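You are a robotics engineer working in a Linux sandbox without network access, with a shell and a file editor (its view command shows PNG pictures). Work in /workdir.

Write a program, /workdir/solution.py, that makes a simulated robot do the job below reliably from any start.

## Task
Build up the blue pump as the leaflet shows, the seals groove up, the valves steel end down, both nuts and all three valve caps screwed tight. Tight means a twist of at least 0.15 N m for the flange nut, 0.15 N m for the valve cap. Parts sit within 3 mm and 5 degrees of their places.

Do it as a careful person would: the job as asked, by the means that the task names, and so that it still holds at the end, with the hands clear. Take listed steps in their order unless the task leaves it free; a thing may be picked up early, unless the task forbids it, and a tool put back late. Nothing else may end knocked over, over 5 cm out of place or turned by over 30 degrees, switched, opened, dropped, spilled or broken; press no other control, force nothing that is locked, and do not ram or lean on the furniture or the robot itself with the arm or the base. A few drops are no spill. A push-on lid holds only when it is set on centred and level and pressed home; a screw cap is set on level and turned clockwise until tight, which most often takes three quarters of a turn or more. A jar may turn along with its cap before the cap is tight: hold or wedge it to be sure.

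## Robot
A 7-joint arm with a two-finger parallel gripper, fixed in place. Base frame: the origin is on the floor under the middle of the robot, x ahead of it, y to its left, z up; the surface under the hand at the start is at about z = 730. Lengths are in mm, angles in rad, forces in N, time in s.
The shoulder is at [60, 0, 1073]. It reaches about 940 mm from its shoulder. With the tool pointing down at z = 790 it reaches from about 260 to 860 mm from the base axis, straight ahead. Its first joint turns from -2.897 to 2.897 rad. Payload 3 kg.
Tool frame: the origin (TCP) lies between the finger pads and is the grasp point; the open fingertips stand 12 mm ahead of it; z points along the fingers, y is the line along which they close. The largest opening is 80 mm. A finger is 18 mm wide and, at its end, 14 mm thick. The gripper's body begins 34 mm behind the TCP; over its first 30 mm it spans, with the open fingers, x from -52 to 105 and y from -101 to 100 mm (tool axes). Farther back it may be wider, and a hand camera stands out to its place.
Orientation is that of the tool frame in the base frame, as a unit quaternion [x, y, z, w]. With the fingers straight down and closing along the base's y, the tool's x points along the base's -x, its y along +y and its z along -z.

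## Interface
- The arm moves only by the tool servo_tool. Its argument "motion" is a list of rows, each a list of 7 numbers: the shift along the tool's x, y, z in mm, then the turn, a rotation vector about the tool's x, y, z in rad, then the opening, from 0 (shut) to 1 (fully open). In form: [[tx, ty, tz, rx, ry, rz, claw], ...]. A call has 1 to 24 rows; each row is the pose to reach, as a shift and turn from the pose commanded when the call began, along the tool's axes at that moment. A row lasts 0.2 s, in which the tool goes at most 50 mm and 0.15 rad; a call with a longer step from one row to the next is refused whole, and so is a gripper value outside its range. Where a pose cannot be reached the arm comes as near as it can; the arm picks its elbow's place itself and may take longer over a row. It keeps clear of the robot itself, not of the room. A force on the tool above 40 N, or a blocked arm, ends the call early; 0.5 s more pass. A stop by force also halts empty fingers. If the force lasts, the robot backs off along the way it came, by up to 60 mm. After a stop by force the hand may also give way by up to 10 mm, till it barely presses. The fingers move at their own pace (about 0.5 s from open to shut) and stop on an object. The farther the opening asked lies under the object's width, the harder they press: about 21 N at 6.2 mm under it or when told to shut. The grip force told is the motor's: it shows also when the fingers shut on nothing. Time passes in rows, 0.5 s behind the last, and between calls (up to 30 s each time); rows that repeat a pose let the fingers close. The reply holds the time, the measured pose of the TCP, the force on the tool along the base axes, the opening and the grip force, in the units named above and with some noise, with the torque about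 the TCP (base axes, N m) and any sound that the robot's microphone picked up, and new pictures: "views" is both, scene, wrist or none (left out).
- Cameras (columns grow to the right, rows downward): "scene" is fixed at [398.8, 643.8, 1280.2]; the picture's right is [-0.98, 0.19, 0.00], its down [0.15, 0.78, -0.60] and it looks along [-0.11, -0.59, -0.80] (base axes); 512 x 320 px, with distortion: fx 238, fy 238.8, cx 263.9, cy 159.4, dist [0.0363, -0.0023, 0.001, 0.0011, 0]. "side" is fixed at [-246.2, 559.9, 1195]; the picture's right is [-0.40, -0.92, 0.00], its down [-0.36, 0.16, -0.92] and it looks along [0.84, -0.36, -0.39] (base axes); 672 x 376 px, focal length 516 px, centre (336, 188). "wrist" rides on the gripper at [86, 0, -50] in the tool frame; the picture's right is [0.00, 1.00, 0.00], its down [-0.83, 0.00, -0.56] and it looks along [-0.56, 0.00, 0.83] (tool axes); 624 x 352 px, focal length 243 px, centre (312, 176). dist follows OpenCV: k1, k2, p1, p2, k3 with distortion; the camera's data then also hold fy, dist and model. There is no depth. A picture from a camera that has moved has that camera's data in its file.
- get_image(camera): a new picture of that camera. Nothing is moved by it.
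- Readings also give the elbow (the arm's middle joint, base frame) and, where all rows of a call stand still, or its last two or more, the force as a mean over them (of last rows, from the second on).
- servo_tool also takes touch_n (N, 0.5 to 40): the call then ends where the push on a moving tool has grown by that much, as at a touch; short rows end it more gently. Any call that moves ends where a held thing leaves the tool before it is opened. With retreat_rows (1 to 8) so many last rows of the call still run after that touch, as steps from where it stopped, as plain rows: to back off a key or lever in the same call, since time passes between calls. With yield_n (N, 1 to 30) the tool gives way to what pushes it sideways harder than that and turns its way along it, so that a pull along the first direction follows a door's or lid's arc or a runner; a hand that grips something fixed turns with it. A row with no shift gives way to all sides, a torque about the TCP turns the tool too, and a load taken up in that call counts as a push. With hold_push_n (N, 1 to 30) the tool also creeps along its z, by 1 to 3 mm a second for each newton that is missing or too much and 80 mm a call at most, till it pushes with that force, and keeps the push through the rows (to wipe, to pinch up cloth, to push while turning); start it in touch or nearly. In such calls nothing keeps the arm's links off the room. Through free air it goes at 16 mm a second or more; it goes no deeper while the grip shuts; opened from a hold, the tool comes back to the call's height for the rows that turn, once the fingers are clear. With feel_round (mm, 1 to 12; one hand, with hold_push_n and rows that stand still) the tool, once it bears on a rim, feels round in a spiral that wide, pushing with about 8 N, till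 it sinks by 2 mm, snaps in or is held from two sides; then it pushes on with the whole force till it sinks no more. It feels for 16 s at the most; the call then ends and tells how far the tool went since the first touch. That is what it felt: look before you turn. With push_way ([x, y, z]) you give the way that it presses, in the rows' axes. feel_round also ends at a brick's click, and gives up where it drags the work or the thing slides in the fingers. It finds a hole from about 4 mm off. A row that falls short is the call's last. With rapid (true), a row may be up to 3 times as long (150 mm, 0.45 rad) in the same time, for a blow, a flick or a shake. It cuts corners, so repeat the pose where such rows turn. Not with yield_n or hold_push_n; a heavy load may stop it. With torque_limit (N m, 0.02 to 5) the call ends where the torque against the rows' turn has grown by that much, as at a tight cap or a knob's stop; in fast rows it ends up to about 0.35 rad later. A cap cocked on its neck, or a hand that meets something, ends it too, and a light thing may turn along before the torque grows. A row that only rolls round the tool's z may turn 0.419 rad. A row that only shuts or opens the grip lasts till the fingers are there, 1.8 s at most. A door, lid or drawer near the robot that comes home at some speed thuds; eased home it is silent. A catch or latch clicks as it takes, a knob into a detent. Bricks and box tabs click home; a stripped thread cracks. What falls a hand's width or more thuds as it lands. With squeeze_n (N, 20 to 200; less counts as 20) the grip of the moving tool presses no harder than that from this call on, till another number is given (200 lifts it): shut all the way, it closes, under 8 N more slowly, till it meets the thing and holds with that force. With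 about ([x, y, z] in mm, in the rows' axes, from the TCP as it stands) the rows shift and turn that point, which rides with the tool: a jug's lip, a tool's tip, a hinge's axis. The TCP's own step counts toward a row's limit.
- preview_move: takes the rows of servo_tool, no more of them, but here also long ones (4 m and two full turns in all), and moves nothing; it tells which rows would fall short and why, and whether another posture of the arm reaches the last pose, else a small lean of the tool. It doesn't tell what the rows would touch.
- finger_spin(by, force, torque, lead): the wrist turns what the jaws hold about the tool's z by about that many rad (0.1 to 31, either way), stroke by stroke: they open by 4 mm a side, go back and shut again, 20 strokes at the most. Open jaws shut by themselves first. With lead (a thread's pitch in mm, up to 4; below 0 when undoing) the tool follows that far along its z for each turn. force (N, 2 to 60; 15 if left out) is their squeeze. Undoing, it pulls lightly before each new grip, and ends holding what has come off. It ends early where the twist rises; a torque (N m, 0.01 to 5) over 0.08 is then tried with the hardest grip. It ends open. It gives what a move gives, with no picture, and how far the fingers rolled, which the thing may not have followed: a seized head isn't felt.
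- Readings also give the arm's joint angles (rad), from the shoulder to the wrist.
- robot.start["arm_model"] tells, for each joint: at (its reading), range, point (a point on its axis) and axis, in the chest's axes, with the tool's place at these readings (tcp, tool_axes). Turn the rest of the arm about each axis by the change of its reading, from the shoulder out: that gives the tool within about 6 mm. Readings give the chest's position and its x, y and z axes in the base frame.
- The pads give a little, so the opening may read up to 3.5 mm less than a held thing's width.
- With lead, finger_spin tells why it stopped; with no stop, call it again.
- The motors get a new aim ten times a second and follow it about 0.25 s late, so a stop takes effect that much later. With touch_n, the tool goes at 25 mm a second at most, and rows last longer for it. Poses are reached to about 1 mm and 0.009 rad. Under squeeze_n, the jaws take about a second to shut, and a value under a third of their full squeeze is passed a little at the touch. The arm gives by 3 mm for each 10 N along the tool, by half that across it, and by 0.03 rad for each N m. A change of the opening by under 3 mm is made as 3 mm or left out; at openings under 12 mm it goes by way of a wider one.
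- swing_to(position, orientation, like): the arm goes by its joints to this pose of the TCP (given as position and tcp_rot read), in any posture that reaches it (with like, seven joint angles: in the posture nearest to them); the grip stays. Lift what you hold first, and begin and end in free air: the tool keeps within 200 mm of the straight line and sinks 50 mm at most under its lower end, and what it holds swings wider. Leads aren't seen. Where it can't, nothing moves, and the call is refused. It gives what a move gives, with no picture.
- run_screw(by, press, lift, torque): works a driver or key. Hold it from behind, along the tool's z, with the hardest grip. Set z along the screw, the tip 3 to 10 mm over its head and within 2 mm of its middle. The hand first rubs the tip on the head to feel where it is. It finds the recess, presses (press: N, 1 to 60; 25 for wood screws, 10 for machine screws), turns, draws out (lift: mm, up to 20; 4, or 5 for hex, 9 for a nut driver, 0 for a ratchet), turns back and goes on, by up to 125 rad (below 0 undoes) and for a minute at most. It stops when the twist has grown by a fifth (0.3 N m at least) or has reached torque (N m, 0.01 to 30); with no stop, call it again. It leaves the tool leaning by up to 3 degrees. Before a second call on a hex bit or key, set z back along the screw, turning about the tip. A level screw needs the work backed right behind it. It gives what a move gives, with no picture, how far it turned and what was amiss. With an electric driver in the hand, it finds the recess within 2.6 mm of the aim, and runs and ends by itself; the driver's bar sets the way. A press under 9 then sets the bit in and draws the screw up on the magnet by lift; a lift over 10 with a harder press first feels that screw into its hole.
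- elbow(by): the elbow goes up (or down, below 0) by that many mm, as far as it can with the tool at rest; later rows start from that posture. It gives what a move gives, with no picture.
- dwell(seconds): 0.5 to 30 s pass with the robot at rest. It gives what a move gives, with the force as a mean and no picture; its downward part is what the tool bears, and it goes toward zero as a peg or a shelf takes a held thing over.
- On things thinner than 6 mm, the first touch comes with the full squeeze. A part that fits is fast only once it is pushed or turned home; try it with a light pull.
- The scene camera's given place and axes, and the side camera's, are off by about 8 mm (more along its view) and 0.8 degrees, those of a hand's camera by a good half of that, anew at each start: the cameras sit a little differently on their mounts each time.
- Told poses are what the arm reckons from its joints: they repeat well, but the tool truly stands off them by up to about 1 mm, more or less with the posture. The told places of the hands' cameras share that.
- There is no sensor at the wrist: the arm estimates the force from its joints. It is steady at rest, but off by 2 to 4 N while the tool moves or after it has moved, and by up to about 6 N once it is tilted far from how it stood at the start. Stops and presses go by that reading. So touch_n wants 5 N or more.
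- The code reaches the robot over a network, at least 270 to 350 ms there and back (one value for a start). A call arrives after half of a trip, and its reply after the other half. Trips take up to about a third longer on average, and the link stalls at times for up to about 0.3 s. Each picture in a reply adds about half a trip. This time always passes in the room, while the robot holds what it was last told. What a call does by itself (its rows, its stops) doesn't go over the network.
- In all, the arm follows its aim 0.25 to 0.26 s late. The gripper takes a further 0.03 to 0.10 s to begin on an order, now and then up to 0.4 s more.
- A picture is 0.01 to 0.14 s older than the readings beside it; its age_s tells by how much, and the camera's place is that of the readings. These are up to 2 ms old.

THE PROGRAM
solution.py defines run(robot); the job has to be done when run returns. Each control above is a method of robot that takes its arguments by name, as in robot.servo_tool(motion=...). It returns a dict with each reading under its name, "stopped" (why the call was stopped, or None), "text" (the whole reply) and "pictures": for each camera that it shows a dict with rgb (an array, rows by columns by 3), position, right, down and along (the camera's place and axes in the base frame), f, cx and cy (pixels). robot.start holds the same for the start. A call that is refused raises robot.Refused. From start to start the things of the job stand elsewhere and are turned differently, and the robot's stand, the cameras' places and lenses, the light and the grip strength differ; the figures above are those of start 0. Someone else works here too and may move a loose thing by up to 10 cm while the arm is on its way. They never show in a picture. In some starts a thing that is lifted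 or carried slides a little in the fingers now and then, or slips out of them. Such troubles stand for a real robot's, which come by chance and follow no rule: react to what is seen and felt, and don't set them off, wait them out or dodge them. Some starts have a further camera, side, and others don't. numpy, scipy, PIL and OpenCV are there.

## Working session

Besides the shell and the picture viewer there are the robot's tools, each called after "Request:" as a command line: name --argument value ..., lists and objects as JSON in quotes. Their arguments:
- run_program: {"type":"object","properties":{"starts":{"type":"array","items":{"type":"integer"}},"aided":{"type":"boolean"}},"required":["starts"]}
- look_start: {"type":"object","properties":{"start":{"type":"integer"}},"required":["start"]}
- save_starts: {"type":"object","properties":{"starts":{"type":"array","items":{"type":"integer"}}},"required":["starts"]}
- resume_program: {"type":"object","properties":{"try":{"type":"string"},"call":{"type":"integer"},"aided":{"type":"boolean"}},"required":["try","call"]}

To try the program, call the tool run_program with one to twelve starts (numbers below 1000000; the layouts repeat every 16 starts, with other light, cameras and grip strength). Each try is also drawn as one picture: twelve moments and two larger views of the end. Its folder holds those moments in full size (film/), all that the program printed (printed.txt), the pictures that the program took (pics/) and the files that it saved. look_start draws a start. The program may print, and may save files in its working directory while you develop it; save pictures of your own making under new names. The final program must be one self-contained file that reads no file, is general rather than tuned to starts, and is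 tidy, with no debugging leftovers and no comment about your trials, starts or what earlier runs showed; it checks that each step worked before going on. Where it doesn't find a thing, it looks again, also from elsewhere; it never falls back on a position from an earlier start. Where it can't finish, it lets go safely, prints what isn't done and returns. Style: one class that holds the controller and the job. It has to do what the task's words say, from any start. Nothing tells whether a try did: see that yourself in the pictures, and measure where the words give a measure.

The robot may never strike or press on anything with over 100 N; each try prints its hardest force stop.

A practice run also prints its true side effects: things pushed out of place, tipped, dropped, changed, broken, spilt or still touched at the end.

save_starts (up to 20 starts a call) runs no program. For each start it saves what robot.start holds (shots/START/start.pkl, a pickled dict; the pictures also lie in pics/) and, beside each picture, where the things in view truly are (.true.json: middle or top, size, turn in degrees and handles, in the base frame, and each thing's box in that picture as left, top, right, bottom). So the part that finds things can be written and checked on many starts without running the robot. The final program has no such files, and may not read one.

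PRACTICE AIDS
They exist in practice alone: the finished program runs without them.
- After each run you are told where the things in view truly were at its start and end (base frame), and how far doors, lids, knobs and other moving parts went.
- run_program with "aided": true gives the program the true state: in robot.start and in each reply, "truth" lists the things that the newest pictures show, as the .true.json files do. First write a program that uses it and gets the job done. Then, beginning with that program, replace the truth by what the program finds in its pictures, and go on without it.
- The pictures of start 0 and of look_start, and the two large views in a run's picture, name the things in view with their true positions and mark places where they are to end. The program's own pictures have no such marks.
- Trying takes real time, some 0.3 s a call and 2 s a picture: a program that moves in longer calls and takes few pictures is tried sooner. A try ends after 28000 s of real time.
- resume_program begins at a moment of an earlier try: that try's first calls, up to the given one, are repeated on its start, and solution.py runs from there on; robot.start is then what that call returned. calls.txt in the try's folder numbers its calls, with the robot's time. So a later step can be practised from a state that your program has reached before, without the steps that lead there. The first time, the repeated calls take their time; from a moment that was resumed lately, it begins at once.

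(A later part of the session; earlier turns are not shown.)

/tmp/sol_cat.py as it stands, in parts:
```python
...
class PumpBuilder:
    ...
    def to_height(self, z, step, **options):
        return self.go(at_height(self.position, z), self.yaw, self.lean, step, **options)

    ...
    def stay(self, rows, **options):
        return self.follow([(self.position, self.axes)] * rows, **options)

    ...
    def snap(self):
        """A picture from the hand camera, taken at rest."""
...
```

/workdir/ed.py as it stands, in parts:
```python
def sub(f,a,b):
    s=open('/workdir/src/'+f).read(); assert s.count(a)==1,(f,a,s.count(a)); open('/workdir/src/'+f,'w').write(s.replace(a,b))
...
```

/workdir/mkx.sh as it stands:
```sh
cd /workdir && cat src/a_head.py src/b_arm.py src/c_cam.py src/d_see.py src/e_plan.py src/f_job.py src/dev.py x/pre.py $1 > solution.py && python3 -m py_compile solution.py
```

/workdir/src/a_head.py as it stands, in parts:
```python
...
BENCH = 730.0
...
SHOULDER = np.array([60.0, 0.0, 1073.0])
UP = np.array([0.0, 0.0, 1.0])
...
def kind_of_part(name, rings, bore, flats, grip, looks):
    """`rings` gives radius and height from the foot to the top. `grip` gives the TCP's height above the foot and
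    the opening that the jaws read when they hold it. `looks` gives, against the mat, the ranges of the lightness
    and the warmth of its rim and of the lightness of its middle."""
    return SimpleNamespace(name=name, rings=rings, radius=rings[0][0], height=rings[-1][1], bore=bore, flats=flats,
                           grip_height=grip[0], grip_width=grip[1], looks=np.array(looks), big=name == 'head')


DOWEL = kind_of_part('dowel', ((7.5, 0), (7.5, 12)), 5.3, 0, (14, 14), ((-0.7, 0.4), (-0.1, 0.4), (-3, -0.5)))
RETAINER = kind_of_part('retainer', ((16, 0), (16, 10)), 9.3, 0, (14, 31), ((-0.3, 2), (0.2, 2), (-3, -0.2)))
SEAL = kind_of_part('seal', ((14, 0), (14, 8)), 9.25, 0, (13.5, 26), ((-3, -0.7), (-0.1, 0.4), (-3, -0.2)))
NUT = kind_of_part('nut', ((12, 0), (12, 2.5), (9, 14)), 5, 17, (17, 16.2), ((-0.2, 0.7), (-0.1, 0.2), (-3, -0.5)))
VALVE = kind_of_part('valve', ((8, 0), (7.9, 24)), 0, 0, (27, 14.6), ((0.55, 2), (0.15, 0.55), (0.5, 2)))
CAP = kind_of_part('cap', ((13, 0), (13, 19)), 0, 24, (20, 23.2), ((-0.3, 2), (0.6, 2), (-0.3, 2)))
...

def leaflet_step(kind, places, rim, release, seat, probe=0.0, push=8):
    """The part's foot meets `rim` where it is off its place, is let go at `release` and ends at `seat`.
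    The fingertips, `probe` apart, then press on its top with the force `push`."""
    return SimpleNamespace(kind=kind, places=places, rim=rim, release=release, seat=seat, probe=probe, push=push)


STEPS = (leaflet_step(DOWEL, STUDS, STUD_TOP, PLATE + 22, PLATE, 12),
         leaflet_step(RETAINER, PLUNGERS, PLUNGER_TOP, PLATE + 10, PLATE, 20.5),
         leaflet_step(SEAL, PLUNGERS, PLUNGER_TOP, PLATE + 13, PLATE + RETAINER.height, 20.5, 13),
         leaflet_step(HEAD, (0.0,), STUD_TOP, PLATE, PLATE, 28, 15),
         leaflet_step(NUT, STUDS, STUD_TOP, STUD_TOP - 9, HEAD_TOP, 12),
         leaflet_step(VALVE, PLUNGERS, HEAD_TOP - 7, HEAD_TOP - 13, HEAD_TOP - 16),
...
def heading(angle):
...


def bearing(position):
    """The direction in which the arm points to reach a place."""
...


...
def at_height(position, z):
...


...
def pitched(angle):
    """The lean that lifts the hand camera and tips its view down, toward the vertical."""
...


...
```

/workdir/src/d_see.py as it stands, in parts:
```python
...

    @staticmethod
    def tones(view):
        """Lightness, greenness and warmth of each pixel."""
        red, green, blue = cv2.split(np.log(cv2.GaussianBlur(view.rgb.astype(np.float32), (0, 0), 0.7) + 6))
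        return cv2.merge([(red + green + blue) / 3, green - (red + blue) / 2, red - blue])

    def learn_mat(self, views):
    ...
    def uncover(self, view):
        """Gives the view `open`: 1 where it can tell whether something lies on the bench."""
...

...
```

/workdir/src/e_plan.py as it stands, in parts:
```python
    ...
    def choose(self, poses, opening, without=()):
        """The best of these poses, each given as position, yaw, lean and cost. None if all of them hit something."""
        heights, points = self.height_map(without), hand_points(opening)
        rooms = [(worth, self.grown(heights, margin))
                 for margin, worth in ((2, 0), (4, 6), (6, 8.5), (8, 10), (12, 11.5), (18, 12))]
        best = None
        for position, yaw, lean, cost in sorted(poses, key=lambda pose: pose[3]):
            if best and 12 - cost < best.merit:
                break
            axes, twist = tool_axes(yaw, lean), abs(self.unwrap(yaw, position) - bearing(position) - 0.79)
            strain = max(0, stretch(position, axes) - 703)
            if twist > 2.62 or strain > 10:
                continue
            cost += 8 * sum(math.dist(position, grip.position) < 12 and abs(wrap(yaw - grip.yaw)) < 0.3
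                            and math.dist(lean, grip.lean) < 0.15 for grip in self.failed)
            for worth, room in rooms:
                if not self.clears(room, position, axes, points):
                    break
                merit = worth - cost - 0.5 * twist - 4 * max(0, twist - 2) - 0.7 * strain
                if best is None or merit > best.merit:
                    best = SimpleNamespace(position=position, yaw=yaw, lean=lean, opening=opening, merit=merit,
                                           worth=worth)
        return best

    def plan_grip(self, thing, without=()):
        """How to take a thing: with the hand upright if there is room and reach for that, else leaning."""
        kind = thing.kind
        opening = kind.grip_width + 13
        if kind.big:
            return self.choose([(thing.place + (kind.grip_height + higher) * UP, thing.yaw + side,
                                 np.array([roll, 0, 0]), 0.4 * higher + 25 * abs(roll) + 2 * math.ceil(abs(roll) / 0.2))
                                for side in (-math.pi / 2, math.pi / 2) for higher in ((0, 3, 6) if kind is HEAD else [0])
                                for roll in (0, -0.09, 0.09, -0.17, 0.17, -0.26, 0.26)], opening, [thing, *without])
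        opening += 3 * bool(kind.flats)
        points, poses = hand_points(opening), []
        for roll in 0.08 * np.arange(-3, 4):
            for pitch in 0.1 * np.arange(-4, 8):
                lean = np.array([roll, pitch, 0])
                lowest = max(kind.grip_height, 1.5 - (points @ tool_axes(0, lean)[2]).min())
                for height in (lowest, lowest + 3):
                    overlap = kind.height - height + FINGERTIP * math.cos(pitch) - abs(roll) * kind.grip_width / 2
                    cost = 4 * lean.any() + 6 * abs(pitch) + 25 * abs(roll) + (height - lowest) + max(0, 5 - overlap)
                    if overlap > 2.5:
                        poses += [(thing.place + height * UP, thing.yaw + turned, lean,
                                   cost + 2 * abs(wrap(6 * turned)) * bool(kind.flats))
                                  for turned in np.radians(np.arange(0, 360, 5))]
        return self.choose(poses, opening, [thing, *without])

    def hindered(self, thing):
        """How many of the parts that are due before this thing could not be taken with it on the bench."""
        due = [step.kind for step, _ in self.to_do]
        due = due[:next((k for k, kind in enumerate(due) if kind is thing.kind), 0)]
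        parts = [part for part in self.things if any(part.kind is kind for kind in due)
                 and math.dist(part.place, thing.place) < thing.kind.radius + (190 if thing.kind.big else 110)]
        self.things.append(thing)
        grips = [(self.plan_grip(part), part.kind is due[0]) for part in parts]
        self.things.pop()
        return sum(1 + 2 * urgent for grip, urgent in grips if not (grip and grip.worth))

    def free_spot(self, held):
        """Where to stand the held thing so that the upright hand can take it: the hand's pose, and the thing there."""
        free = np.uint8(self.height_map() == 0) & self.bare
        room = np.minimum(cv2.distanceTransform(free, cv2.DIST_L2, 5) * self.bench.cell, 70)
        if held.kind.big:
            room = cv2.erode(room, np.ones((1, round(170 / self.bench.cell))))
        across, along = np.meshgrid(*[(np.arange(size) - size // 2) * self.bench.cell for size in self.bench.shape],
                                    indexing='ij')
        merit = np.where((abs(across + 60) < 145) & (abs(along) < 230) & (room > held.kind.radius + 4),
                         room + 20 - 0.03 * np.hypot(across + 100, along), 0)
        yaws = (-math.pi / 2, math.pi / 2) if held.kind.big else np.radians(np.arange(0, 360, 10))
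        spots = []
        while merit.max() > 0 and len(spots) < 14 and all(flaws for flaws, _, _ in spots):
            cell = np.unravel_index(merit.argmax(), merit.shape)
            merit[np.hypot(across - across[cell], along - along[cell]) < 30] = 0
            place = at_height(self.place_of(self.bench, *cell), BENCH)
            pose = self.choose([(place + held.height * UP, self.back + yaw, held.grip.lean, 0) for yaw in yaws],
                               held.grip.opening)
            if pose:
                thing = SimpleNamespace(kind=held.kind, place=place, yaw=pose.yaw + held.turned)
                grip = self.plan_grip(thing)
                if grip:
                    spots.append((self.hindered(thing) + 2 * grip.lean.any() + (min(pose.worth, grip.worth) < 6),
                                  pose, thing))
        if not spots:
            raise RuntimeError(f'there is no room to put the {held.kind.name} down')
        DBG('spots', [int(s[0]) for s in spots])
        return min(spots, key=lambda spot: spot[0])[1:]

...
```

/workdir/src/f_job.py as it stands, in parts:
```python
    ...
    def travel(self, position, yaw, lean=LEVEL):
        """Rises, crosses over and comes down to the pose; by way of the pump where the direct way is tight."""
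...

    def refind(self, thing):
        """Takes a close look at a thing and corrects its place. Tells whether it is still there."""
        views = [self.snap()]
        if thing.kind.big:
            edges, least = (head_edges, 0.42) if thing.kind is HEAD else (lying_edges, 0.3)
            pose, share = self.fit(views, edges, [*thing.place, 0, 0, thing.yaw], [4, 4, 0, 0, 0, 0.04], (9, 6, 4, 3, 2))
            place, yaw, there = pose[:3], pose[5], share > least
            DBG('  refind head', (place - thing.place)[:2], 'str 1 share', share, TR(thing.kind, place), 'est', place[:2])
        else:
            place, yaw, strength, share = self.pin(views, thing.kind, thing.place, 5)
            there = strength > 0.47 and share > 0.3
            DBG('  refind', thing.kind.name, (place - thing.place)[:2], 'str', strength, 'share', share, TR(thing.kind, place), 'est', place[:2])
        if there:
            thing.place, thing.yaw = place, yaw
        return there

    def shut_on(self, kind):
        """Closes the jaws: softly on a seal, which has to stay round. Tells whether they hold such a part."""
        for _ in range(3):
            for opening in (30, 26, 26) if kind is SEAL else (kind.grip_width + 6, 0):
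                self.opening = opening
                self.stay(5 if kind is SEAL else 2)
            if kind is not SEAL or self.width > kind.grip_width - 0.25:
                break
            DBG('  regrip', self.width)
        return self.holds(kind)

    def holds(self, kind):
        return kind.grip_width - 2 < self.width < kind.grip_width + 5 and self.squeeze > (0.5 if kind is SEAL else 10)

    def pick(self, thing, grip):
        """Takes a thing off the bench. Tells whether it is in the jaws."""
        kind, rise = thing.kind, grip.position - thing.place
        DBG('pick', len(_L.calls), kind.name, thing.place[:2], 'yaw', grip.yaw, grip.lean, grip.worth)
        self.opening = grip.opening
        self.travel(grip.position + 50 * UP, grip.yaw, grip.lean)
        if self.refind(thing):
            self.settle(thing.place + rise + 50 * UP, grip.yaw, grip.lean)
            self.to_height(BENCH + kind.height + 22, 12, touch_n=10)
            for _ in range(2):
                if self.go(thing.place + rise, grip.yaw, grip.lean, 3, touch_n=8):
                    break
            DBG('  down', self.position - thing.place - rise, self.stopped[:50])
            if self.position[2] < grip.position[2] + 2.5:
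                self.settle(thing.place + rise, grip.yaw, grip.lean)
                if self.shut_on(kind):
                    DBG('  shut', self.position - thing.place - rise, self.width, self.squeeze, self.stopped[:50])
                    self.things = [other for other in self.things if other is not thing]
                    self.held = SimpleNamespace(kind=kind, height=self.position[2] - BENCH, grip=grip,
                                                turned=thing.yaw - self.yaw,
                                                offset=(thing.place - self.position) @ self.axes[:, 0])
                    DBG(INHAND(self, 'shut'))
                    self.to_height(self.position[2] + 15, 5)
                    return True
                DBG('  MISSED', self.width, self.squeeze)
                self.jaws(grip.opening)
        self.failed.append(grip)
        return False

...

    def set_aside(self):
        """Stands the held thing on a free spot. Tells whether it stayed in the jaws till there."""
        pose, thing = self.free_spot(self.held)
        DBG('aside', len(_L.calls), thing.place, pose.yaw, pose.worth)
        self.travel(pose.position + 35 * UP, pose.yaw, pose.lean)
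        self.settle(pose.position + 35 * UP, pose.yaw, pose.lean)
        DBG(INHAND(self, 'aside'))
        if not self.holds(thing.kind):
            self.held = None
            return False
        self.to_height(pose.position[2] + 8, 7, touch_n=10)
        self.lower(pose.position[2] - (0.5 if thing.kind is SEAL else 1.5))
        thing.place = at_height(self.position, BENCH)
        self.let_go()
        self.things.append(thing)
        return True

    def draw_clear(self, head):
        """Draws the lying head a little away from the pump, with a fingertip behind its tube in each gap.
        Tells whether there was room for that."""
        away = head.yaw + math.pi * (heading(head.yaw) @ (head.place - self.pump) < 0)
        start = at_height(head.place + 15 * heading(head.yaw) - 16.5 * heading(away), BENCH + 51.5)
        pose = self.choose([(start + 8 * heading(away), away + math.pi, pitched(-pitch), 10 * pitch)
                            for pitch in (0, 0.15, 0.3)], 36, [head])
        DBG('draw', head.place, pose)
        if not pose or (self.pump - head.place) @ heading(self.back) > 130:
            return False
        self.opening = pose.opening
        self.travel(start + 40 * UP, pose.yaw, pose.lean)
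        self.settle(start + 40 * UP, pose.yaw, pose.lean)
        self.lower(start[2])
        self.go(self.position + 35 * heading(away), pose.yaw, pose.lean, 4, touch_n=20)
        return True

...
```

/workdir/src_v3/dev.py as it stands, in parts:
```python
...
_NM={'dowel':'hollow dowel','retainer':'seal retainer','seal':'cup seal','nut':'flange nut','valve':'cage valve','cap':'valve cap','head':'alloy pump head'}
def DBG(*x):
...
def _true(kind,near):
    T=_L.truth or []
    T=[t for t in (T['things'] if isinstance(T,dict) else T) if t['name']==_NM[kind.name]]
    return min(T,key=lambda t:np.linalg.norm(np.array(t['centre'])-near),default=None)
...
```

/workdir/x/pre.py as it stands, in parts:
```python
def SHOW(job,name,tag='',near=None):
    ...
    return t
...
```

View /workdir/v/a.png

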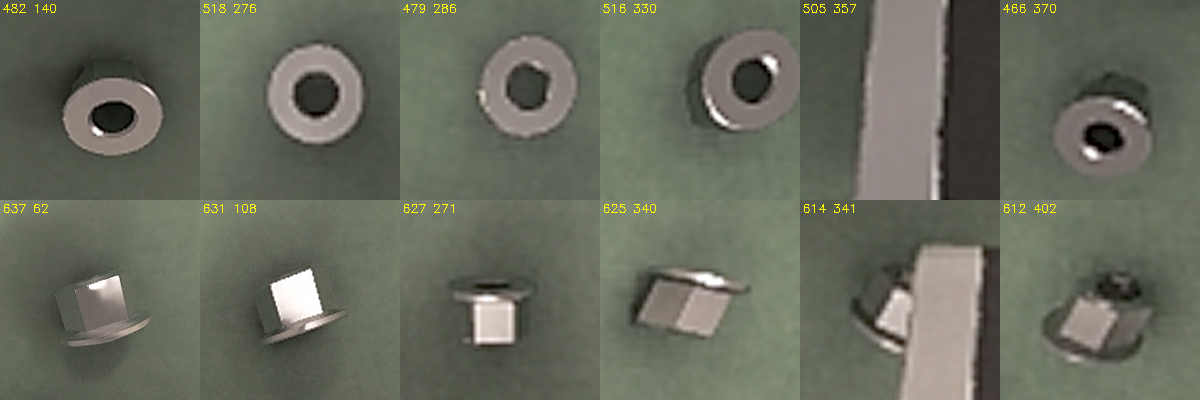

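```bash
cd /workdir; python3 - <<'E'
from ed import *
sub('a_head.py',"grip_height=grip[0], grip_width=grip[1], looks=np.array(looks), big=name == 'head')","grip_height=grip[0], grip_width=grip[1], looks=np.array(looks), big=name == 'head', tilt=0.0)")
sub('a_head.py',"\n\ndef leaflet_step(",'''

def middle_height(kind, tilt):
    """How high the middle of a part is when it touches the bench at this tilt."""
    return max(radius * math.sin(tilt) - (z - kind.height / 2) * math.cos(tilt) for radius, z in kind.rings)


def fallen(upright, *states):
    """The ways in which a part may lie after a fall, each given as tilt and grip width. A quarter turn takes each
    to the one before, its `then`. The yaw of a fallen thing is where its top points."""
    kinds = [upright]
    for degrees, width in states:
        tilt = math.radians(degrees)
        middle = middle_height(upright, tilt)
        kinds.append(SimpleNamespace(
            name=upright.name, upright=upright, tilt=tilt, then=kinds[-1], middle=middle,
            radius=math.hypot(upright.radius, upright.height / 2 * math.sin(tilt)),
            height=middle + middle_height(upright, math.pi - tilt), flats=0, big=False, grip_height=16.3,
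            grip_width=width))
    return kinds[1:]


FALLEN = (*fallen(DOWEL, (90, 14)), *fallen(RETAINER, (90, 31)), *fallen(SEAL, (90, 26), (180, 26)),
          *fallen(NUT, (108, 20.5), (180, 20.5)), *fallen(VALVE, (90, 14.6), (180, 14.6)),
          *fallen(CAP, (90, 23.2), (180, 23.2)))
TURNING = (0.8, -0.44)           # the pitches of the hand between which a fallen part is turned


def leaflet_step(''')
sub('e_plan.py',"""                                           worth=worth)""","""                                           worth=worth, cost=cost)""")
sub('e_plan.py',"""        opening += 3 * bool(kind.flats)
""","""        if kind.tilt:
            ways = np.radians(np.arange(0, 360, 15)) if kind.tilt == math.pi else [thing.yaw]
            poses = [(thing.place + kind.grip_height * UP, way + math.pi * (pitch < 0), pitched(pitch), 0)
                     for way in ways for pitch in TURNING]
            poses += [(thing.place + kind.grip_height * UP, way + side, pitched(pitch), 9 + abs(pitch))
                      for way in ways for side in (0, math.pi) for pitch in (-0.2, 0, 0.2, 0.4, 0.6)]
            return self.choose(poses, opening + 4, [thing, *without])
        opening += 3 * bool(kind.flats)
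""")
sub('e_plan.py',"""            if twist > 2.62 or strain > 10:
""","""            outward = axes[:, 2] @ heading(bearing(position)) - (math.dist(position[:2], SHOULDER[:2]) - 220) / 500
            if twist > 2.62 or strain > 10 or outward > 0.1:
""")
sub('e_plan.py',"self.hindered(thing) + 2 * grip.lean.any() +","self.hindered(thing) + 2 * (not self.serves(grip, thing.kind)) +")
sub('e_plan.py',"    def hindered(self, thing):",'''    @staticmethod
    def serves(grip, kind):
        """Whether this grip does for fitting an upright part, or for turning a fallen one."""
        return grip.lean[1] in TURNING if kind.tilt else not grip.lean.any()

    def hindered(self, thing):''')
sub('f_job.py',"""        for _ in range(3):
            for opening in (30, 26, 26) if kind is SEAL else (kind.grip_width + 6, 0):
                self.opening = opening
                self.stay(5 if kind is SEAL else 2)
            if kind is not SEAL or""","""        soft = kind.name == SEAL.name
        for _ in range(3):
            for opening in (30, 26, 26) if soft else (kind.grip_width + 6, 0):
                self.opening = opening
                self.stay(5 if soft else 2)
            if not soft or""")
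sub('f_job.py',"""        return kind.grip_width - 2 < self.width < kind.grip_width + 5 and self.squeeze > (0.5 if kind is SEAL else 10)
""","""        return -2 < self.width - kind.grip_width < 5 and self.squeeze > (0.5 if kind.name == SEAL.name else 10)
""")
sub('f_job.py',"        if self.refind(thing):\n","        if kind.tilt or self.refind(thing):\n")
sub('f_job.py',"    def refind(self, thing):",'''    def close_views(self, place):
        """Pictures of a place on the bench from near by, from four sides."""
        views = []
        for way in self.back + np.arange(-1, 3) * math.pi / 2:
            pose = self.choose([(place + z * UP, way + turned, pitched(pitch), z / 8 + 5 * abs(turned) + 5 * pitch)
                                for z in (45, 70, 100, 145) for turned in (0, -0.4, 0.4) for pitch in (0, 0.3)], 70)
            if pose:
                self.opening = pose.opening
                self.travel(pose.position, pose.yaw, pose.lean)
                views.append(self.snap())
                self.uncover(views[-1])
        return views

    def refind(self, thing):''')
sub('f_job.py',"    def draw_clear(self, head):",'''    def turn_over(self):
        """Pitches the hand the other way and puts the fallen part down, which settles a quarter turn further."""
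        held, angle = self.held, TURNING[0] - TURNING[1]
        kind, pitch = held.kind, sum(TURNING) - held.grip.lean[1]
        touching = middle_height(kind.upright, kind.tilt - angle) + (held.height - kind.middle) * math.cos(angle)
        held.height, held.turned = max(touching, kind.grip_height) + 1.5, math.pi * (pitch > 0)
        held.grip = SimpleNamespace(**{**vars(held.grip), 'lean': pitched(pitch)})
        self.set_aside(kind.then)

    def draw_clear(self, head):''')
sub('f_job.py','''    def set_aside(self):
        """Stands the held thing on a free spot. Tells whether it stayed in the jaws till there."""
        pose, thing = self.free_spot(self.held)
''','''    def set_aside(self, becomes=None):
        """Stands the held thing on a free spot. Tells whether it stayed in the jaws till there."""
        pose, thing = self.free_spot(self.held, becomes or self.held.kind)
''')
sub('f_job.py',"""        if not self.holds(thing.kind):
            self.held = None""","""        if not self.holds(self.held.kind):
            self.held = None""")
sub('e_plan.py',"def free_spot(self, held):","def free_spot(self, held, kind):")
sub('e_plan.py',"thing = SimpleNamespace(kind=held.kind, place=place,","thing = SimpleNamespace(kind=kind, place=place,")
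sub('dev.py',"_NM[kind.name]]","_NM.get(kind.name)]")
E
cat > x/turn.py <<'E'
import copy
def DEV(job):
    for K in (VALVE,NUT,CAP,DOWEL,SEAL):
        side,*rest=[k for k in FALLEN if k.upright is K]
        start=fallen(K,(180,K.grip_width+(4 if K is NUT else 0)))[0]; start.then=side
        flip=copy.copy(side); flip.tilt=math.pi-side.tilt+1e-9; flip.then=rest[0] if rest else K
        job.to_do=[(s,a) for s in STEPS for a in s.places if s.kind is K]
        thing=max([t for t in job.things if t.kind is K],key=lambda t:getattr(job.plan_grip(SimpleNamespace(kind=start,place=t.place,yaw=0)),'merit',-99))
        for n,kind in enumerate([start,flip,*rest,side] if rest else [start,side]):
            thing.kind=kind
            for _ in range(3):
                grip=job.plan_grip(thing)
                if not grip or not job.pick(thing,grip): DBG('NOGRIP',grip); break
                if job.serves(grip,kind): job.turn_over(); break
                job.set_aside(); thing=job.things[-1]
            if job.held or not grip or any(t is thing for t in job.things): break
            thing=job.things[-1]
            job.to_height(800,10)
            t=SHOW(job,_NM[K.name],'turned')
            DBG('TURN',K.name,n,'pitch',grip.lean[1],'->',t and t['tilt'],t and np.array(t['centre'][:2])-thing.place[:2])
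            if not t or math.dist(t['centre'][:2],thing.place[:2])>70: break
            thing.place=at_height(t['centre'],BENCH); a=len(_L.calls)
            job.close_views(thing.place)
            T=_true(K,thing.place) or t; thing.place=at_height(T['centre'],BENCH)
            DBG('DATA',K.name,a,len(_L.calls),T['tilt'],thing.yaw+math.pi*(n==0),*T['centre'],T['yaw'])
            want=(90,180 if rest else 0,90,0)[n]
            if abs(t['tilt']-want)>30: break
E
sh mkx.sh x/turn.py
```

```text
(no output)
```

Request:
run_program --starts '[37,39,42,46]' --aided true

```text
start 37: the program ran to its end; ended at 940 s after 525 calls; force stops 0; side effects: none; picture: runs/048_start37/film.png
truly, at the start (base frame, mm): alloy pump head middle [490.0, -95.0, 755.0], turned -75.0 degrees; hollow dowel middle [468.0, 138.0, 736.0], turned -140.0 degrees; hollow dowel middle [404.0, -21.0, 736.0], turned -105.0 degrees; seal retainer middle [702.0, -211.0, 735.0], turned 141.0 degrees; cup seal middle [417.0, 94.0, 734.0], turned 138.0 degrees; cage valve middle [516.0, -381.0, 742.0], turned -74.0 degrees; seal retainer middle [397.0, 34.0, 735.0], turned -119.0 degrees; cup seal middle [678.0, -88.0, 734.0], turned 15.0 degrees; cage valve middle [582.0, -378.0, 742.0], turned -93.0 degrees; seal retainer middle [557.0, 105.0, 735.0], turned -111.0 degrees; cup seal middle [649.0, -7.0, 734.0], turned -89.0 degrees; cage valve middle [533.0, -344.0, 742.0], turned 151.0 degrees; flange nut middle [682.0, -286.0, 737.0], turned -27.0 degrees; flange nut middle [697.0, -382.0, 737.0], turned 79.0 degrees; valve cap middle [416.0, -366.0, 739.0], turned 51.0 degrees; valve cap middle [639.0, -386.0, 739.0], turned -73.0 degrees
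truly, at the end (base frame, mm): alloy pump head middle [490.0, -95.0, 755.0], turned -75.0 degrees; hollow dowel middle [412.0, -326.0, 736.0], turned -9.0 degrees; hollow dowel middle [404.0, -21.0, 736.0], turned -105.0 degrees; seal retainer middle [702.0, -211.0, 735.0], turned 141.0 degrees; cup seal middle [418.0, -390.0, 734.0], turned 63.0 degrees; cage valve middle [516.0, -381.0, 742.0], turned -74.0 degrees; seal retainer middle [397.0, 34.0, 735.0], turned -119.0 degrees; cup seal middle [678.0, -88.0, 734.0], turned 15.0 degrees; cage valve middle [418.0, -190.0, 742.0], turned 68.0 degrees; seal retainer middle [557.0, 105.0, 735.0], turned -111.0 degrees; cup seal middle [649.0, -7.0, 734.0], turned -89.0 degrees; cage valve middle [533.0, -344.0, 742.0], turned 151.0 degrees; flange nut middle [662.0, -348.0, 737.0], turned -42.0 degrees; flange nut middle [697.0, -382.0, 737.0], turned 79.0 degrees; valve cap middle [466.0, -256.0, 739.0], turned 98.0 degrees; valve cap middle [639.0, -386.0, 739.0], turned -73.0 degrees

start 39: the program ran to its end; ended at 1072 s after 635 calls; force stops 0; side effects: tp valve1 on the floor; picture: runs/048_start39/film.png
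truly, at the start (base frame, mm): alloy pump head middle [366.0, -81.0, 755.0], turned -101.0 degrees; hollow dowel middle [657.0, -182.0, 736.0], turned -29.0 degrees; hollow dowel middle [479.0, 179.0, 736.0], turned 80.0 degrees; seal retainer middle [368.0, 172.0, 735.0], turned -3.0 degrees; cup seal middle [429.0, 161.0, 734.0], turned -139.0 degrees; cage valve middle [339.0, -262.0, 742.0], turned 15.0 degrees; seal retainer middle [312.0, 165.0, 735.0], turned 145.0 degrees; cup seal middle [594.0, -133.0, 734.0], turned -108.0 degrees; cage valve middle [490.0, -262.0, 742.0], turned 50.0 degrees; seal retainer middle [505.0, 103.0, 735.0], turned 130.0 degrees; cup seal middle [597.0, 229.0, 734.0], turned 106.0 degrees; cage valve middle [579.0, -84.0, 742.0], turned 38.0 degrees; flange nut middle [539.0, -340.0, 737.0], turned 16.0 degrees; flange nut middle [651.0, -126.0, 737.0], turned -61.0 degrees; valve cap middle [284.0, -113.0, 739.0], turned -77.0 degrees; valve cap middle [391.0, -308.0, 739.0], turned -57.0 degrees
truly, at the end (base frame, mm): alloy pump head middle [366.0, -81.0, 755.0], turned -101.0 degrees; hollow dowel middle [577.0, -233.0, 736.0], turned -166.0 degrees; hollow dowel middle [479.0, 179.0, 736.0], turned 80.0 degrees; seal retainer middle [368.0, 172.0, 735.0], turned -3.0 degrees; cup seal middle [605.0, 126.0, 734.0], turned -151.0 degrees; cage valve middle [339.0, -262.0, 742.0], turned 15.0 degrees; seal retainer middle [312.0, 165.0, 735.0], turned 145.0 degrees; cup seal middle [594.0, -133.0, 734.0], turned -108.0 degrees; cage valve middle [174.0, 120.0, 8.0], turned 71.0 degrees; seal retainer middle [505.0, 103.0, 735.0], turned 130.0 degrees; cup seal middle [597.0, 229.0, 734.0], turned 106.0 degrees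; flange nut middle [497.0, -262.0, 737.0], turned -44.0 degrees; flange nut middle [651.0, -126.0, 737.0], turned -61.0 degrees; valve cap middle [284.0, -113.0, 739.0], turned -77.0 degrees; valve cap middle [416.0, -281.0, 739.0], turned -1.0 degrees; valve cap middle [624.0, -68.0, 739.0], turned -14.0 degrees

start 42: the program ran to its end; ended at 710 s after 413 calls; force stops 1, the hardest at 40 N; side effects: none; picture: runs/048_start42/film.png
truly, at the start (base frame, mm): alloy pump head middle [446.0, -134.0, 755.0], turned -95.0 degrees; hollow dowel middle [455.0, 92.0, 736.0], turned 12.0 degrees; hollow dowel middle [373.0, -117.0, 736.0], turned -102.0 degrees; seal retainer middle [374.0, -203.0, 735.0], turned -5.0 degrees; cup seal middle [376.0, -9.0, 734.0], turned 70.0 degrees; cage valve middle [434.0, -311.0, 742.0], turned -93.0 degrees; seal retainer middle [627.0, -257.0, 735.0], turned 148.0 degrees; cup seal middle [665.0, -75.0, 734.0], turned 161.0 degrees; cage valve middle [508.0, -319.0, 742.0], turned -30.0 degrees; seal retainer middle [661.0, -135.0, 735.0], turned -41.0 degrees; cup seal middle [654.0, -19.0, 734.0], turned -177.0 degrees; cage valve middle [650.0, -309.0, 742.0], turned -75.0 degrees; flange nut middle [654.0, -197.0, 737.0], turned -175.0 degrees; flange nut middle [744.0, -459.0, 737.0], turned -17.0 degrees; valve cap middle [354.0, -398.0, 739.0], turned -8.0 degrees; valve cap middle [415.0, -425.0, 739.0], turned -95.0 degrees
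truly, at the end (base frame, mm): alloy pump head middle [446.0, -134.0, 755.0], turned -95.0 degrees; hollow dowel middle [431.0, 53.0, 736.0], turned -138.0 degrees; hollow dowel middle [373.0, -117.0, 736.0], turned -102.0 degrees; seal retainer middle [374.0, -203.0, 735.0], turned -5.0 degrees; cup seal middle [376.0, -9.0, 734.0], turned 70.0 degrees; cage valve middle [434.0, -311.0, 742.0], turned -93.0 degrees; cup seal middle [570.0, 34.0, 734.0], turned 43.0 degrees; cage valve middle [508.0, -319.0, 742.0], turned -30.0 degrees; seal retainer middle [661.0, -135.0, 735.0], turned -41.0 degrees; cup seal middle [654.0, -19.0, 734.0], turned -177.0 degrees; cage valve middle [594.0, -391.0, 742.0], turned -74.0 degrees; flange nut middle [513.0, 15.0, 737.0], turned -137.0 degrees; flange nut middle [744.0, -459.0, 737.0], turned -17.0 degrees; valve cap middle [365.0, -357.0, 739.0], turned -40.0 degrees; valve cap middle [415.0, -425.0, 739.0], turned -95.0 degrees; valve cap middle [550.0, -380.0, 739.0], turned 59.0 degrees

start 46: the program ran to its end; ended at 1281 s after 752 calls; force stops 0; side effects: none; picture: runs/048_start46/film.png
truly, at the start (base frame, mm): alloy pump head middle [445.0, 205.0, 755.0], turned -45.0 degrees; hollow dowel middle [603.0, 374.0, 736.0], turned 62.0 degrees; hollow dowel middle [334.0, 477.0, 736.0], turned -135.0 degrees; seal retainer middle [361.0, 381.0, 735.0], turned -48.0 degrees; cup seal middle [248.0, 301.0, 734.0], turned 125.0 degrees; cage valve middle [638.0, 18.0, 742.0], turned -45.0 degrees; seal retainer middle [348.0, 216.0, 735.0], turned -31.0 degrees; cup seal middle [476.0, 459.0, 734.0], turned 159.0 degrees; cage valve middle [702.0, 145.0, 742.0], turned 29.0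 degrees; seal retainer middle [224.0, 388.0, 735.0], turned -3.0 degrees; cup seal middle [651.0, 345.0, 734.0], turned -39.0 degrees; cage valve middle [677.0, 217.0, 742.0], turned -44.0 degrees; flange nut middle [776.0, 186.0, 737.0], turned -93.0 degrees; flange nut middle [869.0, 238.0, 737.0], turned 32.0 degrees; valve cap middle [425.0, 118.0, 739.0], turned 58.0 degrees; valve cap middle [643.0, 189.0, 739.0], turned 108.0 degrees
truly, at the end (base frame, mm): alloy pump head middle [445.0, 205.0, 755.0], turned -45.0 degrees; hollow dowel middle [603.0, 374.0, 736.0], turned 62.0 degrees; hollow dowel middle [391.0, 466.0, 736.0], turned 159.0 degrees; seal retainer middle [361.0, 381.0, 735.0], turned -48.0 degrees; cup seal middle [323.0, 293.0, 734.0], turned 2.0 degrees; cage valve middle [638.0, 18.0, 742.0], turned -45.0 degrees; seal retainer middle [348.0, 216.0, 735.0], turned -31.0 degrees; cup seal middle [476.0, 459.0, 734.0], turned 159.0 degrees; cage valve middle [593.0, 114.0, 742.0], turned -5.0 degrees; seal retainer middle [224.0, 388.0, 735.0], turned -3.0 degrees; cup seal middle [651.0, 345.0, 734.0], turned -39.0 degrees; cage valve middle [677.0, 217.0, 742.0], turned -44.0 degrees; flange nut middle [527.0, 63.0, 737.0], turned -84.0 degrees; flange nut middle [869.0, 238.0, 737.0], turned 32.0 degrees; valve cap middle [676.0, 112.0, 739.0], turned 64.0 degrees; valve cap middle [643.0, 189.0, 739.0], turned 108.0 degrees
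```

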